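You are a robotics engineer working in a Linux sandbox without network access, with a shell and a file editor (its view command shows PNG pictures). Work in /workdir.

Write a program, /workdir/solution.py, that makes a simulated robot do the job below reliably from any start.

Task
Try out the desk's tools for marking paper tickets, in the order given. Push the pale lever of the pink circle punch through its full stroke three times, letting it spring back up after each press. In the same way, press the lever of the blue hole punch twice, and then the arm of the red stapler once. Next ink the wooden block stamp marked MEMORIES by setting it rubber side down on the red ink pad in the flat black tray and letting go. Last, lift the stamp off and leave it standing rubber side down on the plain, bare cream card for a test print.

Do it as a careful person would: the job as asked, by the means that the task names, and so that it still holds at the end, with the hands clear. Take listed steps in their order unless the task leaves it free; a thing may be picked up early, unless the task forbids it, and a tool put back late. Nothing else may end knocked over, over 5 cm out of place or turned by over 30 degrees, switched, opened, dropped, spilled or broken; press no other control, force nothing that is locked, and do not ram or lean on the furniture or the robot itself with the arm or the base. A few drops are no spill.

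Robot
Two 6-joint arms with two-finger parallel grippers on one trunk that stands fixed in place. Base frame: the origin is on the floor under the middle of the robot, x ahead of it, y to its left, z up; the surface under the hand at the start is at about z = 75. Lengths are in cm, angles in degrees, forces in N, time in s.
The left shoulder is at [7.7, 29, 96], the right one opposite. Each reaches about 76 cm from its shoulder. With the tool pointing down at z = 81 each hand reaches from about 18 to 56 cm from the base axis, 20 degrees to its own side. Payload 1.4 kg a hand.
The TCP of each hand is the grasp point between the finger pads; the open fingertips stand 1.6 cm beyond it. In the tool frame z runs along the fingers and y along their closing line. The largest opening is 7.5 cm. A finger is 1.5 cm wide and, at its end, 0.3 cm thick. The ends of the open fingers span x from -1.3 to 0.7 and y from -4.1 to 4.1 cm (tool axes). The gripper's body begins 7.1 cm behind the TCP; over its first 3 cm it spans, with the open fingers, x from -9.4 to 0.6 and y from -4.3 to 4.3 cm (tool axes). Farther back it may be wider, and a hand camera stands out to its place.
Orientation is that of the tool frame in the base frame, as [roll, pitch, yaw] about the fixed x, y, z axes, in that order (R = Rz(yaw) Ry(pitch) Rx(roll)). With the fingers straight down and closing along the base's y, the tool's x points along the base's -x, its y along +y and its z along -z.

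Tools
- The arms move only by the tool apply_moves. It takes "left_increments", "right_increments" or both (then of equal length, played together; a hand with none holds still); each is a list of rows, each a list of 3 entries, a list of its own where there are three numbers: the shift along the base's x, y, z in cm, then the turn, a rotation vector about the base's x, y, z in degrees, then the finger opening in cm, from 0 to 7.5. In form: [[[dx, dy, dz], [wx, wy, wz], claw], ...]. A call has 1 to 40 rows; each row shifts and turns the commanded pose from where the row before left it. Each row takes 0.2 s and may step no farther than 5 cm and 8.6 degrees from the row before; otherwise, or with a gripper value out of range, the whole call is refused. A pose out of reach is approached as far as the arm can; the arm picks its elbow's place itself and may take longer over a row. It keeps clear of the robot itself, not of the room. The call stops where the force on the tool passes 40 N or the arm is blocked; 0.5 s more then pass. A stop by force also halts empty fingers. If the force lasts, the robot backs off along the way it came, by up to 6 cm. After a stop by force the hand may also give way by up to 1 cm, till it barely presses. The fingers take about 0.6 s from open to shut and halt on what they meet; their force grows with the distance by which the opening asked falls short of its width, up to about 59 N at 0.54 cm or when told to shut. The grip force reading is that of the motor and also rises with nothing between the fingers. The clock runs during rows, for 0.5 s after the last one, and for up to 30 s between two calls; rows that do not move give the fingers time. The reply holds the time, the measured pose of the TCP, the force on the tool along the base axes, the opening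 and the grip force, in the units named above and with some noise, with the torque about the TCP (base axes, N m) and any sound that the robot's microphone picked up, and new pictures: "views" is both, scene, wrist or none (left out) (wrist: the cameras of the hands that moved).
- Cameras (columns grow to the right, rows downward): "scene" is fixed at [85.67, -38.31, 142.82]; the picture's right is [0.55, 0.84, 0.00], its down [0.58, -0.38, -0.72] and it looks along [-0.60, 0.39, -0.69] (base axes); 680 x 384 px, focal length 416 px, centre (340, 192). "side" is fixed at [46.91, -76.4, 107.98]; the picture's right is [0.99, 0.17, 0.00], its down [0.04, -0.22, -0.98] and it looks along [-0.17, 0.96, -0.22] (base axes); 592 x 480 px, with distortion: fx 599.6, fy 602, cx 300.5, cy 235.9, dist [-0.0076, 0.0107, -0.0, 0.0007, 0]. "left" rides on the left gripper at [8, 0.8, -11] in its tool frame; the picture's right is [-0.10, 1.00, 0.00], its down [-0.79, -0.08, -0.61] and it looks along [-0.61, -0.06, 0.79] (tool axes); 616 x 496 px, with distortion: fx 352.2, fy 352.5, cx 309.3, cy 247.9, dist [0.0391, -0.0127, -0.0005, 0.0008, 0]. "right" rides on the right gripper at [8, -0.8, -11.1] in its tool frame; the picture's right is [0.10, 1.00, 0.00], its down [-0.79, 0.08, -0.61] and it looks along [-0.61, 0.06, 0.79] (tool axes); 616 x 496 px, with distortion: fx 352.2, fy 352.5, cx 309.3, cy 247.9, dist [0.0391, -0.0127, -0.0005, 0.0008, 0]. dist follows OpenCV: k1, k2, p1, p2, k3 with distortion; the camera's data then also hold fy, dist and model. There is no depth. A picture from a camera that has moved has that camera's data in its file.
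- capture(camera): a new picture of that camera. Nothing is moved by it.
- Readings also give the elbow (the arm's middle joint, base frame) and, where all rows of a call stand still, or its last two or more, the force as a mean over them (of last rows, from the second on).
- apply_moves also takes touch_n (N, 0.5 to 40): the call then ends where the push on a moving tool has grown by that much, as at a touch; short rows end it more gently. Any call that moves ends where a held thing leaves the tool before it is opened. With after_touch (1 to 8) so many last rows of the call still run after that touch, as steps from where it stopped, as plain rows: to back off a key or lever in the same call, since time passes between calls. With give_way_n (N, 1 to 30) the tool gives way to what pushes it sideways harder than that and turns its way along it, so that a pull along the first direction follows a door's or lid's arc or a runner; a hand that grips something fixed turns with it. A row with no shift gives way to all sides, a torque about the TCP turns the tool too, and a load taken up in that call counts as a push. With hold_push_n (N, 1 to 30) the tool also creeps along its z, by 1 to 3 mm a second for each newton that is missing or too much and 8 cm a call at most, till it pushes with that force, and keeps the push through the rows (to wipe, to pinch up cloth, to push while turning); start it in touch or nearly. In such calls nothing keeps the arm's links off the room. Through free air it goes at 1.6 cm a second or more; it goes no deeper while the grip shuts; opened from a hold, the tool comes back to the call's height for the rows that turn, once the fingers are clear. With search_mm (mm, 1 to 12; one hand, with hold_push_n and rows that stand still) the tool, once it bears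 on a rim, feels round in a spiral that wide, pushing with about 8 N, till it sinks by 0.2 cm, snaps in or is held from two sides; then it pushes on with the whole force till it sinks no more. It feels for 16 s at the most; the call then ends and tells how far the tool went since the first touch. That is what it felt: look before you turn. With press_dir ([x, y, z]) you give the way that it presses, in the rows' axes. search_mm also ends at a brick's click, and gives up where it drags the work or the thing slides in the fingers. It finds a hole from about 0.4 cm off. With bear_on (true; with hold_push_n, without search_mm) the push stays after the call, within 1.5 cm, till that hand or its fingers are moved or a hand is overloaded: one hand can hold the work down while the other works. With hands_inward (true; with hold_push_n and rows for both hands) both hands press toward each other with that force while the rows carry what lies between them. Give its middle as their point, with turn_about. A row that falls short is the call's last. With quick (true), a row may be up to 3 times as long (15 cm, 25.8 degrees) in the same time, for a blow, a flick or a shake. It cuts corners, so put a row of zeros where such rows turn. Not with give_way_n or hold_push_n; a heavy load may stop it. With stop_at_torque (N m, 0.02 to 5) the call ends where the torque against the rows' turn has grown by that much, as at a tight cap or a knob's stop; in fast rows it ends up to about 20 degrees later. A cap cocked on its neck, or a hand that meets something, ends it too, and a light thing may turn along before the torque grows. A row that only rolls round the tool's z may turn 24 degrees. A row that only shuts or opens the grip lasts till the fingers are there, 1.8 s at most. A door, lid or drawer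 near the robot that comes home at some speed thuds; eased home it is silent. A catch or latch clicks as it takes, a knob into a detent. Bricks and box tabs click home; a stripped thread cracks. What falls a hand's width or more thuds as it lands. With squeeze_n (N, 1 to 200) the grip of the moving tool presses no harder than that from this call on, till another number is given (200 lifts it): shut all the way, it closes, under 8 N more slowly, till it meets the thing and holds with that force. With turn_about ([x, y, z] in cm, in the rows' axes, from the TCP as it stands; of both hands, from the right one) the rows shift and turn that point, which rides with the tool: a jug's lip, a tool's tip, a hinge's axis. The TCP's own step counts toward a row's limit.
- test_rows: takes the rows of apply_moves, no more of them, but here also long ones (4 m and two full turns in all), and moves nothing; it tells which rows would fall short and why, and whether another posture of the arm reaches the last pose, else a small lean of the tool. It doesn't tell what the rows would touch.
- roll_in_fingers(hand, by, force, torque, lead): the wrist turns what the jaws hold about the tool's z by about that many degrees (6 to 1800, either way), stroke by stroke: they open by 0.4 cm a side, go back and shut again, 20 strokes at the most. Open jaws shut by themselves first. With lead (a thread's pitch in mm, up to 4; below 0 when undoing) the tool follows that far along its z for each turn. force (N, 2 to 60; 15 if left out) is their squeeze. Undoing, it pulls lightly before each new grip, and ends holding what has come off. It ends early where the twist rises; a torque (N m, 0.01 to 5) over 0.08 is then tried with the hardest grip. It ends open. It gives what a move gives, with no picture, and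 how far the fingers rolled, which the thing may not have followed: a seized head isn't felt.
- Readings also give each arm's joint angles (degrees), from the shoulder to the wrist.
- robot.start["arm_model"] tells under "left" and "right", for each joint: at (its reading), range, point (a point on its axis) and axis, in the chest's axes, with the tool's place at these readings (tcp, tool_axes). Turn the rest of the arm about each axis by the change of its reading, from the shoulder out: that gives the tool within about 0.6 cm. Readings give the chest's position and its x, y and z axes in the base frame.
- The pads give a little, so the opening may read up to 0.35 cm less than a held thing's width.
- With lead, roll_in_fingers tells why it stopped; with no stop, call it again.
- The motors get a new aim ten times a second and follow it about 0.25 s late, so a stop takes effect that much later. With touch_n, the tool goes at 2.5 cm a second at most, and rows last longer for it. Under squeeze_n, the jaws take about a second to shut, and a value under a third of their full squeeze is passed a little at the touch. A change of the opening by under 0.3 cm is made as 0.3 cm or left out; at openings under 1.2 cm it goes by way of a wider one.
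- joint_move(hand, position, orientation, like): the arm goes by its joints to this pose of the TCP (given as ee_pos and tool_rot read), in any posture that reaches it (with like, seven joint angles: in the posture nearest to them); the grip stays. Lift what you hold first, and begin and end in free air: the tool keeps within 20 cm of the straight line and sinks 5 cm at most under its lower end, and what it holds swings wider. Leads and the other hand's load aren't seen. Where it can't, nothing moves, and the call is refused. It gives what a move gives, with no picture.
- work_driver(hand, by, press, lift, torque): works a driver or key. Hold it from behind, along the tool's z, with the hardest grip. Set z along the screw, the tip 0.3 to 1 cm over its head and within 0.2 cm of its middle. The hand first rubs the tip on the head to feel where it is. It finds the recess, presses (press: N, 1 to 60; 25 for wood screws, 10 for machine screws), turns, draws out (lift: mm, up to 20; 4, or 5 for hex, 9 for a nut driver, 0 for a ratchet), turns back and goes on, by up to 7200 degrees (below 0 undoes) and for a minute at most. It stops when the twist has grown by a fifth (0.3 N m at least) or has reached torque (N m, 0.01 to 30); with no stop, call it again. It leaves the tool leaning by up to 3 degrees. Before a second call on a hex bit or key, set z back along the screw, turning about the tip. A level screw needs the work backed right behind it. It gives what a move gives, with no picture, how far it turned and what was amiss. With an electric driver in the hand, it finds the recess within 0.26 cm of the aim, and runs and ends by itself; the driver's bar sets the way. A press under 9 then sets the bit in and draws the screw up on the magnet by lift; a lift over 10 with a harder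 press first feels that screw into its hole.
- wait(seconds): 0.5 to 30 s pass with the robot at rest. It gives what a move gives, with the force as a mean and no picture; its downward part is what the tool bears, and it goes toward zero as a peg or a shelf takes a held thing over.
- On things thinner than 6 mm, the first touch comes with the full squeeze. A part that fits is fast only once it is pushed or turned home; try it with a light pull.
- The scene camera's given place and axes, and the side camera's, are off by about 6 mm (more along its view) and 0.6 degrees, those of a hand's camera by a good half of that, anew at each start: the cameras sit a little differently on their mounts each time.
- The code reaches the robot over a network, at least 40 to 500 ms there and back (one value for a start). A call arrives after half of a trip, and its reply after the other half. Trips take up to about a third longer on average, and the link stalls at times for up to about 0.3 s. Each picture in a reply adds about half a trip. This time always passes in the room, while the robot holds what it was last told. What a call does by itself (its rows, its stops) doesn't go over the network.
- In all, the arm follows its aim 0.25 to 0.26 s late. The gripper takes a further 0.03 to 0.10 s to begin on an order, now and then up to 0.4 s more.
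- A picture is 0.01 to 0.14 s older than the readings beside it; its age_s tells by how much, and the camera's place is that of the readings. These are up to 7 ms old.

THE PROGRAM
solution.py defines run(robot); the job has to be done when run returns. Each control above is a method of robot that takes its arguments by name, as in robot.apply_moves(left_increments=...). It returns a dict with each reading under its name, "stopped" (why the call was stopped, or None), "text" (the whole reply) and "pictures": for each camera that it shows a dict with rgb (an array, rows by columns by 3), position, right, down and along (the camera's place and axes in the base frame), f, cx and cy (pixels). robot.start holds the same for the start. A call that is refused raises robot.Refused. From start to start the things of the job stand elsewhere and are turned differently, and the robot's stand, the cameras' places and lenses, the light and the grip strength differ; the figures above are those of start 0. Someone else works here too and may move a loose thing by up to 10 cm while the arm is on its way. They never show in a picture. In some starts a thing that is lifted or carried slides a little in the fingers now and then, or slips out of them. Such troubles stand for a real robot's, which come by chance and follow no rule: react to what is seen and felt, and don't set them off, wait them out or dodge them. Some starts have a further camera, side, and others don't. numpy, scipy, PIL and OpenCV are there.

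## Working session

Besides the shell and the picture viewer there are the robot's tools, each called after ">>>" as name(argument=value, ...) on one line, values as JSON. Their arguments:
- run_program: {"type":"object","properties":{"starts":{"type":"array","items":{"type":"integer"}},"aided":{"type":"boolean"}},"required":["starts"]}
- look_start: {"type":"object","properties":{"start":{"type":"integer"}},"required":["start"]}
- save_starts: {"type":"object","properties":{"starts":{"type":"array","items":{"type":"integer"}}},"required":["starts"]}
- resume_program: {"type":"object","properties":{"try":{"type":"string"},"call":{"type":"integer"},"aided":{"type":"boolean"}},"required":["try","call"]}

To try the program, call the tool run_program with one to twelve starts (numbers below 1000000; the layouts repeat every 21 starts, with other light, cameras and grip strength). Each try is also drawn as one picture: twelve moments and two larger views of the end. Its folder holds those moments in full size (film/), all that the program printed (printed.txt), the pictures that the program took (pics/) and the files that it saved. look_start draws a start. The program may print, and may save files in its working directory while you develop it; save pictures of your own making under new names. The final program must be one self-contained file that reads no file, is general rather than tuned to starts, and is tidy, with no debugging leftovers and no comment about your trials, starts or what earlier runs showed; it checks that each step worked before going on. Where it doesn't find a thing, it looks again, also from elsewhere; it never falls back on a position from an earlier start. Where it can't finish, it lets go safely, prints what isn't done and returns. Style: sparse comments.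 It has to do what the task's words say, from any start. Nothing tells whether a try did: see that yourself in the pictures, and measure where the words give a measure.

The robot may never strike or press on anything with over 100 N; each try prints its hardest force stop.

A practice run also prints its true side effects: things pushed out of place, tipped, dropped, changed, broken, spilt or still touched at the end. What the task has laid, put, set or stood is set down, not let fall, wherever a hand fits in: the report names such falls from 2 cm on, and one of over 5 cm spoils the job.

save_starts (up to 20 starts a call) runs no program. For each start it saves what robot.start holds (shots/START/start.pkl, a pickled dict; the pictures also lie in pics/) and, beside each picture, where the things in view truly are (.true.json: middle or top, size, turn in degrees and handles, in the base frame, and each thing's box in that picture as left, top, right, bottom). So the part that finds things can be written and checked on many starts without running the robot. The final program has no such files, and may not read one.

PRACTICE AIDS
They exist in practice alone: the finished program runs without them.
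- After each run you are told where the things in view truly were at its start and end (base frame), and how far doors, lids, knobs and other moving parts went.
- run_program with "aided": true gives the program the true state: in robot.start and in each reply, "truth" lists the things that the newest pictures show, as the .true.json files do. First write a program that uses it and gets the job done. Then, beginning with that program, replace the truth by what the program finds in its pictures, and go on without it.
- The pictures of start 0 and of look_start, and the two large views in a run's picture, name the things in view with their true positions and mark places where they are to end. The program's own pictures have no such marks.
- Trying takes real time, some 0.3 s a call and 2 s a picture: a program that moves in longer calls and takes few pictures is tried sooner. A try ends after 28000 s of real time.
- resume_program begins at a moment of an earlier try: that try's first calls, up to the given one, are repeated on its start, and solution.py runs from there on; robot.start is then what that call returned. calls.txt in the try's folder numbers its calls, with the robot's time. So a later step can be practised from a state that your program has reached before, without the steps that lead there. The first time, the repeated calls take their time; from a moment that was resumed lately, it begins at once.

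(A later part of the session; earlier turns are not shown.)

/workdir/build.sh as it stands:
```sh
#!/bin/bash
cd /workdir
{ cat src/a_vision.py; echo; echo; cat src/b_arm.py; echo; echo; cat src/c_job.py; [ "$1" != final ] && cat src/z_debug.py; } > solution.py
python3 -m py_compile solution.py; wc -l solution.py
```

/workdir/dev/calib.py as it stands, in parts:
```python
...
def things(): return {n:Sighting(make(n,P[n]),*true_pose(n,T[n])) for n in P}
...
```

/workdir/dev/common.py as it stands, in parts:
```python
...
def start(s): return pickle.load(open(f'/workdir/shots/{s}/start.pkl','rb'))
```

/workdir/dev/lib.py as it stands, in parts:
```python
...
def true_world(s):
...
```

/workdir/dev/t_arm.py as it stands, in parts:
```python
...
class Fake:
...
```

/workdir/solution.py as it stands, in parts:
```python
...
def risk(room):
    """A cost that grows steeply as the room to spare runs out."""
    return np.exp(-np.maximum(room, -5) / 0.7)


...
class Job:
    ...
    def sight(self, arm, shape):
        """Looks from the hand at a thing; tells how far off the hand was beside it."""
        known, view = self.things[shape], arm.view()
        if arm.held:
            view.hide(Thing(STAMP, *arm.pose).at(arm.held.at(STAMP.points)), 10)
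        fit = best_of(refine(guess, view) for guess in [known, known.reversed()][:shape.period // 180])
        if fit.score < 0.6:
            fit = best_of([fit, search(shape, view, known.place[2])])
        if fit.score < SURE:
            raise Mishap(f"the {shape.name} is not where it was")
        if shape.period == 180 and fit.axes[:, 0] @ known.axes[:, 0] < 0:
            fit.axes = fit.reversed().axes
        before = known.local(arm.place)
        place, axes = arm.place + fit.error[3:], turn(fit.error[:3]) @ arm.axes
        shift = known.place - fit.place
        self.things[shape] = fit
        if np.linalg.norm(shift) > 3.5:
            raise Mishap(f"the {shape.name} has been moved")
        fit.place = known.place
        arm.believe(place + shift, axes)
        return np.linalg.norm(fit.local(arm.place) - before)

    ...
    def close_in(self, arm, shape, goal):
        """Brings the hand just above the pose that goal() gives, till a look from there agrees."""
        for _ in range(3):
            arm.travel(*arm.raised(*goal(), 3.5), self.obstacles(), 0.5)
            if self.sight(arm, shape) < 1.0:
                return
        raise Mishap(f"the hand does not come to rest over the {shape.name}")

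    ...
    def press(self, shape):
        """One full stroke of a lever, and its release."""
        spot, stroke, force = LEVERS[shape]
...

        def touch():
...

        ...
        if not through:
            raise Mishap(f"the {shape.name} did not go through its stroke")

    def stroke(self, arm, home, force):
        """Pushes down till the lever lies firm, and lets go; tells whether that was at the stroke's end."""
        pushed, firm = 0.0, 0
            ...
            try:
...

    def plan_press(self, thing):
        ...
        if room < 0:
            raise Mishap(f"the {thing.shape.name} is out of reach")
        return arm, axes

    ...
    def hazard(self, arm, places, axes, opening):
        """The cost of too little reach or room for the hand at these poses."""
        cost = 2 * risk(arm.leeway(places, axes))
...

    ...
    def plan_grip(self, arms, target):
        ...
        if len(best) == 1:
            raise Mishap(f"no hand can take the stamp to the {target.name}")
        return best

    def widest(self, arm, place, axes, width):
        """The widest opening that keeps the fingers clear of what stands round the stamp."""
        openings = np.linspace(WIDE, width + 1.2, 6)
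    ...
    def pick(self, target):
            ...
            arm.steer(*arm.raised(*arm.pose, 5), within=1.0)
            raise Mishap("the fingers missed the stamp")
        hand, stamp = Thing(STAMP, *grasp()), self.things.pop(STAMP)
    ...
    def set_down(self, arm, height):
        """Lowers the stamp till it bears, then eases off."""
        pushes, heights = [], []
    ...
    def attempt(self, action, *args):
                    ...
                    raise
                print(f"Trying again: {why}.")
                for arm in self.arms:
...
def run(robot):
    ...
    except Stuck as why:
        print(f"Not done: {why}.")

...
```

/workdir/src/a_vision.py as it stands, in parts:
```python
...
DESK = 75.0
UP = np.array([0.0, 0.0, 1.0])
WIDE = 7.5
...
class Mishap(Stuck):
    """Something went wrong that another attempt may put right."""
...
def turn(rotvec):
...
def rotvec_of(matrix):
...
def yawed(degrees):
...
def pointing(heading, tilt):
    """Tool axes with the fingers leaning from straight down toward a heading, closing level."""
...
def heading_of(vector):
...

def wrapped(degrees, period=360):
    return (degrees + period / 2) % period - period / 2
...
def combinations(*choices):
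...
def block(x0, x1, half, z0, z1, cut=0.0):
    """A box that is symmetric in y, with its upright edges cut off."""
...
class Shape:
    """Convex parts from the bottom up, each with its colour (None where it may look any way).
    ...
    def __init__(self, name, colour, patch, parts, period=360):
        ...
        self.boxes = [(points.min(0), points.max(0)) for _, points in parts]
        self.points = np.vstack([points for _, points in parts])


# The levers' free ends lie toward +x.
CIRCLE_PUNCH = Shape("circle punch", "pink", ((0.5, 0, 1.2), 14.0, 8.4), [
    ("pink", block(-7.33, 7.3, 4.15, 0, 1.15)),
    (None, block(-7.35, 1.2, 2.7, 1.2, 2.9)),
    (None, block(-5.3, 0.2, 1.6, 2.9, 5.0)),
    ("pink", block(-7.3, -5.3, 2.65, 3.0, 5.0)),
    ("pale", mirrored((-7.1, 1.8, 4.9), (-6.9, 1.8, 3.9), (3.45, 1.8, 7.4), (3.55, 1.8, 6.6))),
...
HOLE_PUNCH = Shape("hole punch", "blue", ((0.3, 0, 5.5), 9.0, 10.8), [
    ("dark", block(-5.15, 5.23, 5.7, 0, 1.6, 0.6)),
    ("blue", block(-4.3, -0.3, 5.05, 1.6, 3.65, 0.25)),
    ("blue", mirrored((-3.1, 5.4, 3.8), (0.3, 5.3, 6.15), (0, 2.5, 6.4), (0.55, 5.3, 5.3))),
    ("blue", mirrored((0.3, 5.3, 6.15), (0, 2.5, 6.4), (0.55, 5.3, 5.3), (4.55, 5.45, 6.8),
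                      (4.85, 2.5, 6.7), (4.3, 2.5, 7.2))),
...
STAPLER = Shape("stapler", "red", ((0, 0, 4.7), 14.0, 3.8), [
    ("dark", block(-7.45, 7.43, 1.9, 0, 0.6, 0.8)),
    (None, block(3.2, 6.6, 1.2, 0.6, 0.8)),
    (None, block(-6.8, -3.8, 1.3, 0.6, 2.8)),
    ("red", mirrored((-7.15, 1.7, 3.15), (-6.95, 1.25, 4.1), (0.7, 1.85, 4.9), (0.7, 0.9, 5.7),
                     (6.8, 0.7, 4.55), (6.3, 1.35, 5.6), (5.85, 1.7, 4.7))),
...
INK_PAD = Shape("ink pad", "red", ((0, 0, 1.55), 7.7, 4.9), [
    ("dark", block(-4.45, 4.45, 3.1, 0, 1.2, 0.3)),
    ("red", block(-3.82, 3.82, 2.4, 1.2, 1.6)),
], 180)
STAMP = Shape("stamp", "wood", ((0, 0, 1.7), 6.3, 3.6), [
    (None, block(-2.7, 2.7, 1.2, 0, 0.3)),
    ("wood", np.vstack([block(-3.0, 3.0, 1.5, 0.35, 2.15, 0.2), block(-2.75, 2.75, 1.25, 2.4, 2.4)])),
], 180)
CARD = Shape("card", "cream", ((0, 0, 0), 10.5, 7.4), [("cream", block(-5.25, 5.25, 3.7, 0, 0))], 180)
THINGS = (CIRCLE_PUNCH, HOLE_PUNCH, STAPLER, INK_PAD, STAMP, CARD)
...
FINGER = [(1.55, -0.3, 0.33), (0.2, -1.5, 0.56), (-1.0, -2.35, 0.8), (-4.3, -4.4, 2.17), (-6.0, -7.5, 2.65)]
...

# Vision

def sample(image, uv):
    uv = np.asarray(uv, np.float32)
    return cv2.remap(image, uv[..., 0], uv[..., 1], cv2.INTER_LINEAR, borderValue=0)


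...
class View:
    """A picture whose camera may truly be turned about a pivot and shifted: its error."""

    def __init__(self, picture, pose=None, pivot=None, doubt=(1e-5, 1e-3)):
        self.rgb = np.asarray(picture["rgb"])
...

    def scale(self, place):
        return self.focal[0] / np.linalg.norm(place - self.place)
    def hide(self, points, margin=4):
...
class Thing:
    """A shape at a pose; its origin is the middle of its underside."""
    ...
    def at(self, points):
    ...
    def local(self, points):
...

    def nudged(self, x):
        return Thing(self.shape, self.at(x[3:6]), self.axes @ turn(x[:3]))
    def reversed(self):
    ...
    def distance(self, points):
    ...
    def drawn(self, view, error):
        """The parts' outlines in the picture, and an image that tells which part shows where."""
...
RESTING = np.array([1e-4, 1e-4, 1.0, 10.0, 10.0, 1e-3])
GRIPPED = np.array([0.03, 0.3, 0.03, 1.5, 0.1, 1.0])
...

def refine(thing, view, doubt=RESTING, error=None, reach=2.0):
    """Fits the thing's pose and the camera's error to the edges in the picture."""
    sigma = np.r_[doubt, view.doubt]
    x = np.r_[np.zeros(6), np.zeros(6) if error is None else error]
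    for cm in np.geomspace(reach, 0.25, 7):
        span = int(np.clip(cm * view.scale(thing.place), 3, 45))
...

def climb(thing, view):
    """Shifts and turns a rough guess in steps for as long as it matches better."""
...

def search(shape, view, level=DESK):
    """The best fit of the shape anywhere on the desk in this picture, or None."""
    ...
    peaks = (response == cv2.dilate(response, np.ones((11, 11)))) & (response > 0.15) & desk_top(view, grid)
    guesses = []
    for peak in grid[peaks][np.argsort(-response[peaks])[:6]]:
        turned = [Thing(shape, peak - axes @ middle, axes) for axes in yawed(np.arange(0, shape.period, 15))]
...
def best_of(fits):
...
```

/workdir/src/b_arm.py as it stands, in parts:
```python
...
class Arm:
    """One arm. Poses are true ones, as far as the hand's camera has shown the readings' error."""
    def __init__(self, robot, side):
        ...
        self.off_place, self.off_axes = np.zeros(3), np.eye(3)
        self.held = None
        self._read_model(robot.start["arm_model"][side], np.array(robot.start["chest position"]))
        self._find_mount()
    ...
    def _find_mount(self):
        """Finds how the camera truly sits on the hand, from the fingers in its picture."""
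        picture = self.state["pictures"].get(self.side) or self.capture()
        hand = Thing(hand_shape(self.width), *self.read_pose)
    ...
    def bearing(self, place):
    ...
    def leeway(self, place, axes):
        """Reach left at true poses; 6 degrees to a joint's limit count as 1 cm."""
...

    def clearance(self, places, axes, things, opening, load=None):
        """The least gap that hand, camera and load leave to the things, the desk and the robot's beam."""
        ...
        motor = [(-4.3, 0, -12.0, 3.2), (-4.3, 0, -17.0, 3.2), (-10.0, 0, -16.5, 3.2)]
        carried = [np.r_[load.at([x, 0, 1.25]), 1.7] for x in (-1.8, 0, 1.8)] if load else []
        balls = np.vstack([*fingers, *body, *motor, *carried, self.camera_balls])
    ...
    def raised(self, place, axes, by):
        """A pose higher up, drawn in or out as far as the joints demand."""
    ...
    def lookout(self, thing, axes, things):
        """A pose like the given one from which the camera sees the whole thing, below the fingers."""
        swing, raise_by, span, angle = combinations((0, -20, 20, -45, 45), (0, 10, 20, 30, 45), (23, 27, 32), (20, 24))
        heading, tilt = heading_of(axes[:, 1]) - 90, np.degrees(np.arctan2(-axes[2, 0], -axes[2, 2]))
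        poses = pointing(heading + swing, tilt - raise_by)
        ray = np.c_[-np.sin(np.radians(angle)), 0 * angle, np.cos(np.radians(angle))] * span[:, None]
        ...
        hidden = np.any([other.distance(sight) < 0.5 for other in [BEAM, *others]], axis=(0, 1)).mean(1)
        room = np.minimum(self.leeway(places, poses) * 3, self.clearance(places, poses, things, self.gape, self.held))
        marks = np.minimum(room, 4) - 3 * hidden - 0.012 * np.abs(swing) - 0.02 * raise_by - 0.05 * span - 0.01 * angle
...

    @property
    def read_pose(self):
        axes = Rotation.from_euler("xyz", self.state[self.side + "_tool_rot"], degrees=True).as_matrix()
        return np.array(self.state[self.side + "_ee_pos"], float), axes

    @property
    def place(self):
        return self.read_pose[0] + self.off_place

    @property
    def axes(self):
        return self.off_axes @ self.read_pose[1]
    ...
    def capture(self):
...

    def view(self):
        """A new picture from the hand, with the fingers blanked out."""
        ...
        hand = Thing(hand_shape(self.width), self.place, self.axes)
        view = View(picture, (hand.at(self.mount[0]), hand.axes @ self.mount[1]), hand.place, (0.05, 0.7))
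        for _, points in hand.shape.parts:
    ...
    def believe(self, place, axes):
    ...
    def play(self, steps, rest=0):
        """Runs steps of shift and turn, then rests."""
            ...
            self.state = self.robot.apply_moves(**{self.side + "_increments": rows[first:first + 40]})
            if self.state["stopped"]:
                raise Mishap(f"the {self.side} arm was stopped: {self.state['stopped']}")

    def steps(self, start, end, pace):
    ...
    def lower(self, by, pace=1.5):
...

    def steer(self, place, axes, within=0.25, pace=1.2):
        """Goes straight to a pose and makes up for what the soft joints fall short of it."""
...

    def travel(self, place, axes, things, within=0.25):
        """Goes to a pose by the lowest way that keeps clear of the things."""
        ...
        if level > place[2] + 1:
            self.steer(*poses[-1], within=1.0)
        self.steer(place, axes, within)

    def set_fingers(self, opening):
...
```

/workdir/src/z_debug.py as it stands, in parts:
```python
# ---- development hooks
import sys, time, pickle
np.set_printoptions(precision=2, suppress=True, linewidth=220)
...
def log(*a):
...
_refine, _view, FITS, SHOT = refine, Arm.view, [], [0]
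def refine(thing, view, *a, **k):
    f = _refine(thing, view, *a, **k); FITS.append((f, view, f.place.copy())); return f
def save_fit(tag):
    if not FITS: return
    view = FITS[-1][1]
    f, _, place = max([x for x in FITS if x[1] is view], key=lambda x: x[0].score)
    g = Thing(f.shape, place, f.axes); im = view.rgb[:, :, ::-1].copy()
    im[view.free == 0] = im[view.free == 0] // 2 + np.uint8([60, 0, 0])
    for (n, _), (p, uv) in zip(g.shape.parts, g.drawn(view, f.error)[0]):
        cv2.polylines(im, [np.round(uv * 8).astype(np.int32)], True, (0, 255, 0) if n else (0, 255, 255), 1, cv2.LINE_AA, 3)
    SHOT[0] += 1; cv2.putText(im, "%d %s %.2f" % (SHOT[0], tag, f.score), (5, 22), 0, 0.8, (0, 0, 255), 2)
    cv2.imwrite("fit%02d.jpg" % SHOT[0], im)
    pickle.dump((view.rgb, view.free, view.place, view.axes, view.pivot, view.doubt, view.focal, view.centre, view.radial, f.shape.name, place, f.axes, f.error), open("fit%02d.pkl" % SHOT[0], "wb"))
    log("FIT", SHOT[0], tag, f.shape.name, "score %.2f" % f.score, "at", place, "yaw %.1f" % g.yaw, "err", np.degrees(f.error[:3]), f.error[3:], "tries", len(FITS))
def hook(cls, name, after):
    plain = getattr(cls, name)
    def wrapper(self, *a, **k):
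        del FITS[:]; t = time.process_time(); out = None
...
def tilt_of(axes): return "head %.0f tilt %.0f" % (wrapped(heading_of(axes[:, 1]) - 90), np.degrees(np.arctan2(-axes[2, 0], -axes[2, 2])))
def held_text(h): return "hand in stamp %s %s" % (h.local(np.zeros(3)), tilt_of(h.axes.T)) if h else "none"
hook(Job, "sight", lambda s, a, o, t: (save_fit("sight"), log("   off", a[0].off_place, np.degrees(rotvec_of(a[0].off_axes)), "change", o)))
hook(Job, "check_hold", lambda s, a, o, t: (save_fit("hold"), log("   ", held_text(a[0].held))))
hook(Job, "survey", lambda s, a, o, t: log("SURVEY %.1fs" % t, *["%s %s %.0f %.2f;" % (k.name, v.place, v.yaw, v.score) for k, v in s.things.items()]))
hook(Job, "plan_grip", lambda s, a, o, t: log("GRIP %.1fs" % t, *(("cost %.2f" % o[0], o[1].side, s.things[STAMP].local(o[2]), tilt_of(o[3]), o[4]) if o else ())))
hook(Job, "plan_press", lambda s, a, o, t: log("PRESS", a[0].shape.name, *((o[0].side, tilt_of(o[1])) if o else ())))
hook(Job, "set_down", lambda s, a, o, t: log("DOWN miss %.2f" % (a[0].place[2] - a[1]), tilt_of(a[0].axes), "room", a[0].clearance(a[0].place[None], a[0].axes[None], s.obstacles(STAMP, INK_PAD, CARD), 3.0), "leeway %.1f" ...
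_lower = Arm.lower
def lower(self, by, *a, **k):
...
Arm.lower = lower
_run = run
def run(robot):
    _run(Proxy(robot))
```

View /workdir/view/m.png

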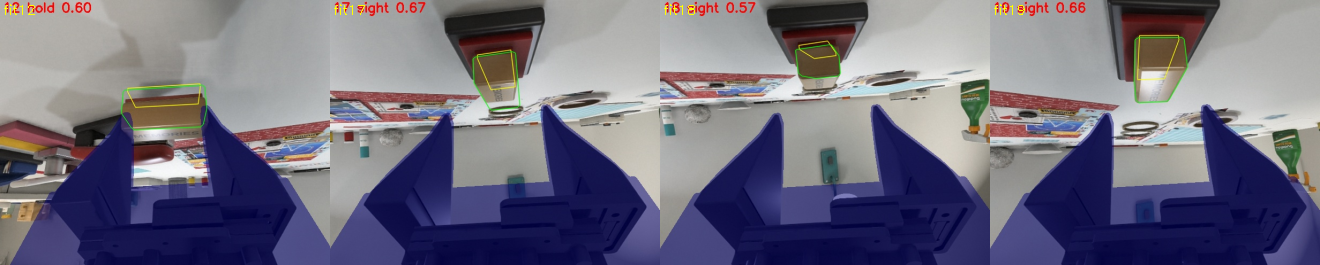

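```bash
cd /workdir; python3 - <<'EOF'
p='src/a_vision.py';s=open(p).read()
s=s.replace('''def wrapped(''','''def leaning(axes):
    """The heading and tilt of tool axes."""
    return heading_of(axes[:, 1]) - 90, np.degrees(np.arctan2(-axes[2, 0], -axes[2, 2]))


def angle_between(axes, other):
    return np.degrees(np.linalg.norm(rotvec_of(axes @ other.T)))


def wrapped(''')
s=s.replace('''        self.points = np.vstack([points for _, points in parts])
''','''        self.points = np.vstack([points for _, points in parts])

    def topped(self, colour, points):
        return Shape(self.name, self.colour, self.patch, [*self.parts, (colour, points)], self.period)
''')
s=s.replace('''CARD = Shape(''','''GLARING_STAMP = STAMP.topped("pale", block(-2.85, 2.85, 1.35, 2.35, 2.35))
CARD = Shape(''')
s=s.replace('''    def scale(self, place):''','''    def settle(self, error):
        """Takes an error as known."""
        rotation = turn(error[:3])
        self.place, self.axes = self.pivot + error[3:] + rotation @ (self.place - self.pivot), rotation @ self.axes
        self.doubt = np.repeat(EXACT, 3)

    def scale(self, place):''')
s=s.replace("pivot=None, doubt=(1e-5, 1e-3)):","pivot=None, doubt=EXACT):")
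s=s.replace('''# Vision

''','''# Vision

EXACT = (1e-5, 1e-3)


''')
s=s.replace('''    def nudged(self, x):''','''    @property
    def pose(self):
        return self.place, self.axes

    def world(self, place, axes):
        return self.at(place), self.axes @ axes

    def own(self, place, axes):
        return self.local(place), self.axes.T @ axes

    def nudged(self, x):''')
s=s.replace('''def climb(''','''def track(thing, view, doubt=RESTING, reach=2.0):
    """Fits a thing that is about where it is expected, in each of the ways that it may look."""
    guesses = [thing, thing.reversed()][:thing.shape.period // 180]
    if thing.shape is STAMP:
        guesses.append(Thing(GLARING_STAMP, *thing.pose))
    fit = best_of(refine(guess, view, doubt, reach=reach) for guess in guesses)
    fit.shape = thing.shape
    return fit


def climb(''')
s=s.replace('def search(shape, view, level=DESK):','def search(shape, view, level=DESK, ruled_out=()):')
s=s.replace('''    guesses = []
    for peak in''','''    for place in ruled_out:
        peaks &= np.hypot(x - place[0], y - place[1]) > 4
    guesses = []
    for peak in''')
s=s.replace('''def refine(thing, view, doubt=RESTING, error=None, reach=2.0):''','''def refine(thing, view, doubt=RESTING, reach=2.0):''')
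s=s.replace('''    x = np.r_[np.zeros(6), np.zeros(6) if error is None else error]
''','''    x = np.zeros(12)
''')
open(p,'w').write(s)

p='src/b_arm.py';s=open(p).read()
s=s.replace("        self.held = None\n","        self.grip = None\n")
s=s.replace("def clearance(self, places, axes, things, opening, load=None):","def clearance(self, places, axes, things, opening, grip=None):")
s=s.replace("[np.r_[load.at([x, 0, 1.25]), 1.7] for x in (-1.8, 0, 1.8)] if load else []","[np.r_[([x, 0, 1.25] - grip[0]) @ grip[1], 1.7] for x in (-1.8, 0, 1.8)] if grip else []")
s=s.replace("self.gape, self.held)","self.gape, self.grip)")
s=s.replace("        heading, tilt = heading_of(axes[:, 1]) - 90, np.degrees(np.arctan2(-axes[2, 0], -axes[2, 2]))\n","        heading, tilt = leaning(axes)\n")
s=s.replace('''    @property
    def gape(self):''','''    @property
    def held(self):
        """The stamp in the fingers; grip is the hand's pose in its frame."""
        axes = self.axes @ self.grip[1].T
        return Thing(STAMP, self.place - axes @ self.grip[0], axes)

    @property
    def gape(self):''')
s=s.replace('''    def view(self):''','''    def view(self, doubt=(0.05, 0.7)):''').replace("hand.place, (0.05, 0.7))","hand.place, doubt)")
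s=s.replace('''            if self.state["stopped"]:
''','''            if self.grip and self.width < 1.5:
                self.grip = None
                raise Mishap("the stamp slipped out of the fingers")
            if self.state["stopped"]:
''')
i=s.index('    def steer(');j=s.index('    def travel(')
s=s[:i]+'''    def steer(self, place, axes, within=0.3, slack=0.0, pace=1.2):
        """Goes straight to a pose and makes up for what the soft joints fall short of it.

        The height may be off by slack more: turning back would only wind up the joints' friction.
        """
        for left in range(4, -1, -1):
            miss = place - self.place
            if abs(miss[2]) < slack:
                miss[2] = 0
            if np.linalg.norm(miss) < within and angle_between(axes, self.axes) < 1 + 3 * within:
                return
            if left:
                self.play(self.steps(self.pose, (self.place + miss, axes), pace), rest=1)
        if np.linalg.norm(miss) > within + 0.8:
            raise Mishap(f"the {self.side} hand did not get to where it was sent")

    def rise(self, by):
        self.steer(*self.raised(*self.pose, by), within=0.8, slack=1.2)

'''+s[j:]
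s=s.replace("def travel(self, place, axes, things, within=0.25):","def travel(self, place, axes, things, within):")
s=s.replace("            self.steer(*poses[-1], within=1.0)\n        self.steer(place, axes, within)","            self.steer(*poses[-1], within=0.7, slack=1.5)\n        self.steer(place, axes, within, slack=0.7)")
open(p,'w').write(s)
EOF
cat > src/c_job.py <<'EOF'
# The job

# Where each lever is pressed, how far it sinks there, and the force that brings it home.
LEVERS = {
    CIRCLE_PUNCH: ((2.3, 0, 7.25), 2.25, 24),
    HOLE_PUNCH: ((3.7, 0, 7.2), 2.0, 21),
    STAPLER: ((4.0, 0, 5.7), 1.8, 15),
}
FINGERTIP = 1.6
GRIP_HEIGHT = 2.1
STEEPEST = 50
SURE = 0.45
# The hand that takes the stamp over holds it by its +x end.
TAKING_GRIP = np.array([1.9, 0, GRIP_HEIGHT]), pointing(180, 45)
HANDING_COST = 0.5


def top_of(thing):
    return thing.place[2] + thing.shape.points[:, 2].max()


def risk(room):
    """A cost that grows steeply as the room to spare runs out."""
    return np.exp(-np.maximum(room, -5) / 0.7)


def grips():
    """Ways to hold the stamp: the hand's pose in its frame, and a cost."""
    tilts = np.arange(0, STEEPEST + 1, 5)
    ways = np.c_[combinations([0], tilts, (0, 0.8, 1.5, 2.1)), combinations([90], tilts, (0, 0.7))]
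    for heading, tilt, back in ways.T:
        grip = GRIP_HEIGHT * UP - back * yawed(heading)[:, 0], pointing(heading, tilt)
        yield grip, 0.002 * tilt + 0.04 * back ** 2 + heading / 300


def width_at(grip):
    return np.abs(grip[1][:, 1]) @ [6.0, 3.0, 2.5]


def leaves_end_free(grip):
    """Whether the hand holds the stamp so far back that the other can take its +x end."""
    place, axes = grip
    fingers = place + np.array([(far, 0, z) for z, far, _ in FINGER]) @ axes.T
    return width_at(grip) < 4 and fingers[:, 0].max() < -0.2


def rim_left(target, places, yaws):
    """How far the rubber stays within the card or the pad's felt, at poses in their frame."""
    _, length, width = target.patch
    along, across = np.abs([np.cos(np.radians(yaws)), np.sin(np.radians(yaws))])
    return np.minimum(length / 2 - np.abs(places[..., 0]) - 2.7 * along - 1.2 * across,
                      width / 2 - np.abs(places[..., 1]) - 2.7 * across - 1.2 * along)


def spots_on(target):
    """Poses in the card's or the pad's frame in which the stamp stands wholly on it, and their costs."""
    yaw, x, y = combinations(np.arange(0, 360, 7.5), np.arange(-2, 2.1, 0.5), np.arange(-1.5, 1.6, 0.5))
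    places = np.c_[x, y, np.full_like(x, target.points[:, 2].max())]
    rim = rim_left(target, places, yaw)
    good = (rim >= 0.5) & (np.hypot(x, y) < 2.1)
    return places[good], yawed(yaw[good]), (0.05 * (x ** 2 + y ** 2) + 0.7 * risk(rim))[good]


def hand_at(places, axes, grip):
    """The hand's poses for poses of the stamp; it leans no farther than its camera lets it."""
    heading, tilt = leaning(grip[1])
    return places + axes @ grip[0], axes @ pointing(heading, min(tilt, STEEPEST))


class Job:
    def __init__(self, robot):
        self.robot = robot
        self.arms = [Arm(robot, side) for side in ("left", "right")]
        self.things = {}
        self.ruled_out = {shape: [] for shape in THINGS}

    def obstacles(self, *but):
        return [thing for shape, thing in self.things.items() if shape not in but]

    def other(self, arm):
        return self.arms[arm is self.arms[0]]

    @property
    def holder(self):
        return next((arm for arm in self.arms if arm.grip), None)

    def park(self, arm):
        place = arm.points[0] * [1, 1.15, 0] + [22, 0, 98]
        if np.linalg.norm(place - arm.place) > 4:
            arm.travel(place, pointing(0, 0), self.obstacles(), 2.0)

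    # Looking

    def fixed_views(self):
        for camera in ("scene", "side"):
            if camera in self.robot.start["pictures"]:
                yield View(self.robot.capture(camera=camera)["pictures"][camera])

    def hand_views(self):
        for arm in self.arms:
            if not arm.grip:
                inward = -np.sign(arm.points[0, 1])
                for x, y, heading in ((24, 0, 0), (28, 20, 0), (34, 18, -70), (32, -8, 70)):
                    place = arm.points[0] * [1, 1, 0] + [x, y * inward, 96]
                    arm.travel(place, pointing(heading * inward, 0), self.obstacles(), 2.0)
                    yield arm.view()
                self.park(arm)

    def survey(self, shapes, views):
        """Looks for things in one view after the other, till all are found."""
        missing = list(shapes)
        for view in views:
            for shape in list(missing):
                fit = search(shape, view, ruled_out=self.ruled_out[shape])
                if fit and fit.score > SURE:
                    self.things[shape] = fit
                    missing.remove(shape)
            if not missing:
                break

    def find(self, shape):
        if shape not in self.things:
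            self.survey([shape], itertools.chain(self.fixed_views(), self.hand_views()))
        if shape not in self.things:
            self.ruled_out[shape].clear()
            raise Mishap(f"the {shape.name} is nowhere to be seen")
        return self.things[shape]

    def under_stamp(self):
        """The pad or the card, if the stamp is on it."""
        for shape in (INK_PAD, CARD):
            if {shape, STAMP} <= set(self.things) and self.things[shape].distance(self.things[STAMP].place) < 1.7:
                if rim_left(shape, self.things[shape].local(self.things[STAMP].place), 0) > -2:
                    return shape
        return None

    def locate(self, shape, view, guess):
        fit = track(guess, view)
        if fit.score < 0.6:
            fit = best_of([fit, search(shape, view, guess.place[2], self.ruled_out[shape])])
        if fit.score < SURE:
            self.ruled_out[shape].append(self.things.pop(shape).place)
            raise Mishap(f"the {shape.name} is not where it was")
        if shape.period == 180 and fit.axes[:, 0] @ guess.axes[:, 0] < 0:
            fit.axes = fit.reversed().axes
        fit.shape = shape
        return fit

    def sight(self, arm, shape):
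        """Looks from the hand at a thing, to learn where the hand is; tells how far off it was."""
        ground = shape is STAMP and not self.holder and self.under_stamp() or shape
        known, before = self.things[ground], self.things[shape].local(arm.place)
        view = arm.view((0.025 if ground is STAMP else 0.05, 0.7))
        if arm.grip:
            view.hide(arm.held.at(STAMP.points), 10)
        guess = known
        if ground is not shape:
            guess = Thing(ground.topped(None, known.local(self.things[STAMP].at(STAMP.points))), *known.pose)
        fit = self.locate(ground, view, guess)
        shift = known.place - fit.place
        self.things[ground] = fit
        if np.linalg.norm(shift) > 3.0:
            raise Mishap(f"the {ground.name} has been moved")
        fit.place = known.place
        view.settle(fit.error + np.r_[0, 0, 0, shift])
        arm.believe(arm.place + fit.error[3:] + shift, turn(fit.error[:3]) @ arm.axes)
        if ground is not shape:
            stamp = self.things[STAMP]
            stamp.place[2] = top_of(fit)
            self.things[STAMP] = self.locate(STAMP, view, stamp)
        return np.linalg.norm(self.things[shape].local(arm.place) - before)

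    def look_from_afar(self, arm, shape, axes):
        self.park(self.other(arm))
        arm.travel(*arm.lookout(self.things[shape], axes, self.obstacles()), self.obstacles(), 1.0)
        self.sight(arm, shape)

    def close_in(self, arm, shape, goal):
        """Brings the hand just above the pose that goal() gives, till a look from there agrees."""
        for _ in range(3):
            arm.travel(*arm.raised(*goal(), 3.5), self.obstacles(), 0.5)
            if self.sight(arm, shape) < 1.0:
                return
        raise Mishap(f"the hand does not come to rest over the {shape.name}")

    # Levers

    def plan_press(self, thing):
        plans = []
        spot, stroke, _ = LEVERS[thing.shape]
        swing, tilt = combinations(np.arange(-40, 41, 10), np.arange(0, 36, 5))
        for arm in self.arms:
            axes = pointing(arm.bearing(thing.at(spot)) + swing, tilt)
            places = thing.at(spot) - FINGERTIP * axes[:, :, 2]
            room = np.min([arm.leeway(places + 4 * UP, axes), arm.leeway(places - 11 * UP, axes),
                           arm.clearance(places - stroke * UP, axes, self.obstacles(thing.shape), 0.0)], axis=0)
            far = np.linalg.norm(thing.at(spot) - arm.points[0])
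            marks = np.minimum(room, 3) - 0.03 * np.abs(tilt - 10) - 0.01 * np.abs(swing) - 0.02 * far
            best = np.argmax(marks)
            plans.append((marks[best], room[best], arm, axes[best]))
        _, room, arm, axes = max(plans, key=lambda plan: plan[0])
        if room < 0:
            raise Mishap(f"the {thing.shape.name} is out of reach")
        return arm, axes

    def press(self, shape):
        """One full stroke of a lever, and its release."""
        spot, stroke, force = LEVERS[shape]
        arm, axes = self.plan_press(self.find(shape))

        def touch():
            return self.things[shape].at(spot) - FINGERTIP * axes[:, 2], axes

        arm.set_fingers(0.0)
        if np.linalg.norm(touch()[0] - arm.place) > 6:
            self.look_from_afar(arm, shape, axes)
        self.close_in(arm, shape, touch)
        arm.steer(*arm.raised(*touch(), 1.2), within=0.2, slack=0.5)
        through = self.stroke(arm, touch()[0][2] - stroke, force)
        arm.steer(*arm.raised(*touch(), 3.5), within=0.8)
        if not through:
            raise Mishap(f"the {shape.name} did not go through its stroke")

    def stroke(self, arm, home, force):
        """Pushes down till the lever lies firm, and lets go; tells whether that was at the stroke's end."""
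        pushed, firm = 0.0, 0
        while pushed < 13 and arm.place[2] > home - 1.2 and arm.push < force + 6:
            height, push = arm.place[2], arm.push
            step = 1.0 if push < 13 else 0.7
            try:
                arm.lower(step, pace=0.5 if push < 10 else 0.15)
            except Mishap:
                # As the paper gives way, the lever may strike its stop hard enough to halt the arm.
                return push > 12 and abs(height - home) < 1.2
            pushed += step
            firm = firm + 1 if height - arm.place[2] < 0.12 * step else 0
            if firm >= 2 and arm.push > force:
                break
        sunk = home - arm.place[2]
        arm.lower(-pushed)
        return abs(sunk) < 1.0 and firm > 0

    # Planning for the stamp

    def hazard(self, arm, places, axes, opening):
        """The cost of too little reach or room for the hand at these poses."""
        cost = 2 * risk(arm.leeway(places, axes))
        within = np.flatnonzero(cost < 2.5)
        gaps = np.full(len(cost), -5.0)
        for part in np.array_split(within, len(within) // 2000 + 1):
            gaps[part] = arm.clearance(places[part], axes[part], self.obstacles(STAMP, INK_PAD, CARD), opening)
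        return cost + 2.5 * risk(gaps)

    def best_spot(self, arm, target, grip):
        """The cost of setting the stamp down with this grip, and its pose in the target's frame."""
        places, axes, cost = spots_on(target)
        cost = cost + self.hazard(arm, *hand_at(*self.things[target].world(places, axes), grip), width_at(grip) + 1)
        best = np.argmin(cost)
        return cost[best], (places[best], axes[best])

    def handing_cost(self, arm, target):
        return HANDING_COST + self.best_spot(self.other(arm), target, TAKING_GRIP)[0]

    def plan_grip(self, arms, target):
        """The arm and the hand's pose that best suit both where the stamp is and where it is to go."""
        stamp, best = self.things[STAMP], (6.0,)
        for arm in arms:
            handing = self.handing_cost(arm, target)
            for way, (grip, cost) in itertools.product((stamp, stamp.reversed()), grips()):
                place, axes = way.world(*grip)
                cost += self.hazard(arm, place[None], axes[None], width_at(grip) + 1.5)[0]
                if cost < best[0]:
                    cost += min(self.best_spot(arm, target, grip)[0], handing if leaves_end_free(grip) else np.inf)
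                if cost < best[0]:
                    best = cost, arm, way, grip
        if len(best) == 1:
            raise Mishap(f"no hand can take the stamp to the {target.name}")
        return best

    def widest(self, arm, place, axes, width):
        """The widest opening that keeps the fingers clear of what stands round the stamp."""
        openings = np.linspace(WIDE, width + 1.2, 6)
        gaps = [arm.clearance(place[None], axes[None], self.obstacles(STAMP, INK_PAD, CARD), opening)[0]
                for opening in openings]
        return openings[np.argmin(risk(np.array(gaps)) + risk((openings - width) / 2))]

    # Moving the stamp

    def close_on(self, arm, grip):
        arm.set_fingers(0.0)
        if abs(arm.width - width_at(grip) + 0.1) > 0.5:
            arm.set_fingers(self.widest(arm, *arm.pose, width_at(grip)))
            raise Mishap("the fingers missed the stamp")
        arm.grip = grip
        del self.things[STAMP]

    def check_hold(self, arm):
        """Looks at how the stamp sits in the fingers; tells how far it has slid."""
        view, before = arm.view(EXACT), arm.grip
        fit = track(arm.held, view, GRIPPED, reach=1.2)
        if fit.score > SURE:
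            arm.grip = fit.own(*arm.pose)
        return np.linalg.norm(arm.grip[0] - before[0]) + 0.1 * angle_between(arm.grip[1], before[1])

    def pick(self, target):
        self.find(target)
        self.find(STAMP)
        _, arm, way, grip = self.plan_grip(self.arms, target)
        arm.set_fingers(WIDE)
        self.look_from_afar(arm, STAMP, way.world(*grip)[1])
        _, arm, self.things[STAMP], grip = self.plan_grip([arm], target)

        def grasp():
            return self.things[STAMP].world(*grip)

        arm.set_fingers(self.widest(arm, *grasp(), width_at(grip)))
        self.close_in(arm, STAMP, grasp)
        arm.steer(*arm.raised(*grasp(), 2.2), slack=0.6)
        arm.steer(*grasp(), pace=0.7)
        self.close_on(arm, grip)
        arm.rise(3.0)
        return arm

    def plan_meeting(self, giver, taker):
        """A pose for the stamp that is low over the desk and that both hands reach with ease."""
        x, y, lift, yaw = combinations(np.arange(28, 62, 3), np.arange(-15, 16, 3), (4, 7, 10), np.arange(0, 360, 15))
        places, axes = np.c_[x, y, DESK + lift], yawed(yaw)
        give, take = hand_at(places, axes, giver.grip), hand_at(places, axes, TAKING_GRIP)
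        cost = 0.02 * lift + 0.002 * np.abs(wrapped(yaw + 90 * np.sign(giver.points[0, 1])))
        for arm, (spots, turns) in ((giver, give), (taker, take)):
            for back in (0, 7):
                cost = cost + 20 * risk(arm.leeway(spots - back * turns[:, :, 2], turns) / 1.5)
        good = np.argsort(cost)[:1500]
        for arm, (spots, turns), grip in ((giver, give, giver.grip), (taker, take, None)):
            cost[good] += 8 * risk(arm.clearance(spots[good], turns[good], self.obstacles(), WIDE, grip))
        best = good[np.argmin(cost[good])]
        return places[best], axes[best]

    def hand_over(self, giver):
        taker = self.other(giver)
        meeting = self.plan_meeting(giver, taker)
        taker.set_fingers(WIDE)
        place, axes = hand_at(*meeting, TAKING_GRIP)
        taker.travel(place - 7 * axes[:, 2], axes, self.obstacles(), 0.7)
        giver.travel(*hand_at(*meeting, giver.grip), self.obstacles(), 0.7)
        self.check_hold(giver)
        if not leaves_end_free(giver.grip):
            raise Mishap("the stamp has slid in the fingers")
        self.things[STAMP] = giver.held
        for back in (3.5, 0.0):
            self.sight(taker, STAMP)
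            place, axes = self.things[STAMP].world(*TAKING_GRIP)
            taker.steer(place - back * axes[:, 2], axes, pace=0.7)
        self.close_on(taker, TAKING_GRIP)
        giver.grip = None
        giver.set_fingers(WIDE)
        giver.steer(giver.place - 6 * giver.axes[:, 2], giver.axes, within=1.0)
        return taker

    def put(self, arm, target):
        def goal():
            return hand_at(*self.things[target].world(*spot), arm.grip)

        spot = self.best_spot(arm, target, arm.grip)[1]
        self.look_from_afar(arm, target, goal()[1])
        cost, spot = self.best_spot(arm, target, arm.grip)
        if cost > 4:
            raise Mishap(f"there is no room for the hand at the {target.name}")
        self.close_in(arm, target, goal)
        if self.check_hold(arm) > 1.2:
            raise Mishap("the stamp has slid in the fingers")
        arm.steer(*arm.raised(*goal(), 1.5), within=0.25, slack=0.5)
        self.set_down(arm, goal()[0][2])
        self.let_go(arm, top_of(self.things[target]))

    def set_down(self, arm, height):
        """Lowers the stamp till it bears, then eases off."""
        for _ in range(14):
            before = arm.place[2]
            arm.lower(0.4)
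            above, halted = arm.place[2] - height, before - arm.place[2] < 0.15
            if halted and (arm.push > 3.8 and above < 0.5 or arm.push > 6 and above < 1.2):
                arm.lower(-0.4)
                return
            if arm.push > 8 or above < -1.5:
                break
        raise Mishap("the stamp did not come to rest where it should")

    def let_go(self, arm, level):
        stamp, width = arm.held, width_at(arm.grip)
        self.things[STAMP] = Thing(STAMP, np.r_[stamp.place[:2], level], yawed(stamp.yaw))
        arm.grip = None
        arm.set_fingers(self.widest(arm, *arm.pose, width))
        arm.rise(5.0)

    def stand_stamp(self, target):
        """Stands the stamp on the pad or the card, lets go, and looks whether it stands there."""
        arm = self.holder or self.pick(target)
        self.find(target)
        self.check_hold(arm)
        if leaves_end_free(arm.grip) and self.handing_cost(arm, target) < self.best_spot(arm, target, arm.grip)[0]:
            arm = self.hand_over(arm)
            self.check_hold(arm)
        self.put(arm, target)
        self.sight(arm, STAMP)
        stamp, ground = self.things[STAMP], self.things[target]
        if rim_left(target, ground.local(stamp.place), stamp.yaw - ground.yaw) < -0.3:
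            raise Mishap(f"the stamp is not wholly on the {target.name}")

    # Putting it together

    def recover(self):
        for arm in self.arms:
            try:
                arm.play([], rest=3)
                if arm.grip:
                    self.things.pop(STAMP, None)
                    arm.rise(max(0.0, DESK + 10 - arm.place[2]))
                    continue
            except Mishap as why:
                print(f"Also, {why}.")
            self.park(arm)
        self.survey([shape for shape in THINGS if shape is not STAMP or not self.holder], self.fixed_views())

    def attempt(self, action, *args):
        for left in range(4, -1, -1):
            try:
                return action(*args)
            except Mishap as why:
                if not left:
                    raise
                print(f"Trying again: {why}.")
                self.recover()

    def work(self):
        self.survey(THINGS, self.fixed_views())
        for shape, times in ((CIRCLE_PUNCH, 3), (HOLE_PUNCH, 2), (STAPLER, 1)):
            for _ in range(times):
                self.attempt(self.press, shape)
        for target in (INK_PAD, CARD):
            self.attempt(self.stand_stamp, target)
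        for arm in self.arms:
            self.park(arm)


def run(robot):
    try:
        Job(robot).work()
    except Stuck as why:
        print(f"Not done: {why}.")
EOF
python3 - <<'EOF'
p='/workdir/src/z_debug.py';s=open(p).read()
s=s.replace('''f = _refine(thing, view, *a, **k); FITS.append((f, view, f.place.copy())); return f''','''f = _refine(thing, view, *a, **k); g = Thing(f.shape, f.place, f.axes); g.score, g.error = f.score, f.error
    FITS.append((g, copy.copy(view), f.place.copy())); return f''')
s=s.replace("import sys, time, pickle","import sys, time, pickle, copy")
i=s.index('def save_fit');j=s.index('def hook(')
s=s[:i]+'''def save_fit(tag):
    if not FITS: return
    view = FITS[-1][1]; im = view.rgb[:, :, ::-1].copy(); SHOT[0] += 1
    im[view.free == 0] = im[view.free == 0] // 2 + np.uint8([60, 0, 0])
    keep = []
    for name in dict.fromkeys(x[0].shape.name for x in FITS):
        f, view, place = max([x for x in FITS if x[0].shape.name == name], key=lambda x: x[0].score)
        for (n, _), (p, uv) in zip(f.shape.parts, f.drawn(view, f.error)[0]):
            cv2.polylines(im, [np.round(uv * 8).astype(np.int32)], True, (0, 255, 0) if n else (0, 255, 255), 1, cv2.LINE_AA, 3)
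        log("FIT", SHOT[0], tag, name + ("*" if len(f.shape.parts) == 3 and name == "stamp" else ""), "%.2f" % f.score, place, "yaw %.0f" % f.yaw, "err", np.degrees(f.error[:2]), "%.2f" % f.error[5])
        keep.append((view.place, view.axes, view.pivot, view.doubt, name, place, f.axes, f.error))
    cv2.putText(im, "%s %.2f" % (tag, f.score), (150, 22), 0, 0.8, (0, 0, 255), 2)
    cv2.imwrite("fit%02d.jpg" % SHOT[0], im)
    pickle.dump((cv2.imencode(".png", view.rgb)[1], np.packbits(view.free), view.focal, view.centre, view.radial, keep), open("fit%02d.pkl" % SHOT[0], "wb"))
'''+s[j:]
s=s.replace('''def held_text(h): return "hand in stamp %s %s" % (h.local(np.zeros(3)), tilt_of(h.axes.T)) if h else "none"''','''def held_text(h): return "grip %s %s" % (h[0], tilt_of(h[1])) if h else "none"''')
s=s.replace("held_text(a[0].held)","held_text(a[0].grip)")
s=s.replace('''s.things[STAMP].local(o[2]), tilt_of(o[3]), o[4])''','''o[3][0], tilt_of(o[2].axes @ o[3][1]), "w%.0f" % width_at(o[3]))''')
s=s.replace('''_lower = Arm.lower''','''hook(Job, "plan_meeting", lambda s, a, o, t: log("MEET %.1fs" % t, o[0], heading_of(o[1][:, 0])))
_lower = Arm.lower''')
s=s.replace('''_run = run
''','''if SKIP: Job.press = lambda *a: None
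_print = print
def print(*a, **k):
    _print(*a, **k)
    if "file" not in k: log("SAYS", *a)
_run = run
''')
open(p,'w').write(s)
EOF
sed -i 's|\[ "$1" != final \] && cat src/z_debug.py;|[ "$1" != final ] \&\& { [ "$1" == skip ] \&\& echo "SKIP = True" \|\| echo "SKIP = False"; cat src/z_debug.py; };|' build.sh; ./build.sh skip
cd dev; cat > t_plan.py <<'EOF'
from lib import *
from t_arm import Fake
import time
def tilt_of(axes): return "h %4.0f t %2.0f" % (wrapped(leaning(axes)[0]),leaning(axes)[1])
def one(s):
    j=Job(Fake(s));j.things=true_world(s);out=[]
    for tg in (INK_PAD,CARD):
        c,a,way,grip=j.plan_grip(j.arms,tg);p,ax=way.world(*grip);w=width_at(grip)
        ob=j.obstacles(STAMP,INK_PAD,CARD)
        txt='%.2f %s w%.0f back %.1f %s cl %.1f lee %.1f'%(c,a.side[0],w,np.hypot(*grip[0][:2]),tilt_of(ax),a.clearance(p[None],ax[None],ob,w+1.5)[0],a.leeway(p,ax))
        m,spot=j.best_spot(a,tg,grip)
        if leaves_end_free(grip) and j.handing_cost(a,tg)<m:
            a.grip=grip;del j.things[STAMP];mp,ma=j.plan_meeting(a,j.other(a));a.grip=None
            txt+=' MEET %s %.0f'%(mp,heading_of(ma[:,0]));a=j.other(a);grip=TAKING_GRIP;m,spot=j.best_spot(a,tg,grip)
        new=Thing(STAMP,*j.things[tg].world(*spot));j.things[STAMP]=new;p2,ax2=hand_at(*new.pose,grip)
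        if tg is CARD or c>0.6: out.append(txt+' -> %s cl %.1f lee %.1f %s'%(tilt_of(ax2),a.clearance(p2[None],ax2[None],ob,w+1)[0],a.leeway(p2,ax2),spot[0][:2]))
    return '%2d '%s+'\n   '.join(out)
if __name__=='__main__':
    from multiprocessing import Pool
    print('\n'.join(Pool(2).map(one,[0,2,3,5,6,9,12,15,17,20])))
EOF
OMP_NUM_THREADS=1 python3 t_plan.py
```

```text
1236 solution.py
 0 0.91 l w3 back 0.0 h   43 t 50 cl 2.6 lee 7.7 -> h  -68 t 50 cl 1.4 lee 1.6 [ 1.  -0.5]
 2 2.13 l w3 back 2.1 h   81 t 40 cl 0.5 lee 5.0 MEET [31.  6. 82.] -90 -> h   82 t 45 cl 3.0 lee 3.9 [0. 0.]
 3 0.61 l w3 back 1.5 h  -51 t 50 cl 3.5 lee 7.4 -> h  -62 t 50 cl 1.9 lee 2.3 [0.5 0. ]
 5 0.72 r w3 back 2.1 h   58 t 50 cl 3.5 lee 2.3 -> h   68 t 50 cl 1.9 lee 4.4 [0. 0.]
 6 0.94 l w3 back 2.1 h   91 t 40 cl 3.4 lee 5.5 MEET [34.  9. 79.] -90 -> h   68 t 45 cl 2.6 lee 2.6 [0. 0.]
 9 0.54 l w3 back 1.5 h    7 t 50 cl 3.3 lee 6.3 -> h  -47 t 50 cl 1.7 lee 2.4 [-0.5  0. ]
12 1.33 l w6 back 0.7 h   -8 t 15 cl 0.8 lee 6.7 -> h  -72 t 15 cl 8.0 lee 5.4 [0. 0.]
   1.04 l w6 back 0.7 h  -72 t 45 cl 4.6 lee 1.7 -> h  -29 t 45 cl 2.4 lee 1.9 [-1. -1.]
15 1.26 l w3 back 2.1 h  -74 t 40 cl 5.6 lee 6.8 MEET [34.  3. 79.] -90 -> h   71 t 45 cl 2.0 lee 2.0 [-0.5  0. ]
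17 0.72 l w3 back 0.8 h  -82 t 50 cl 3.4 lee 2.7 -> h  -64 t 50 cl 1.7 lee 1.8 [0.5 0. ]
20 0.84 l w3 back 2.1 h   20 t 50 cl 3.4 lee 4.8 -> h  -26 t 50 cl 1.8 lee 1.6 [-1.  0.]
```

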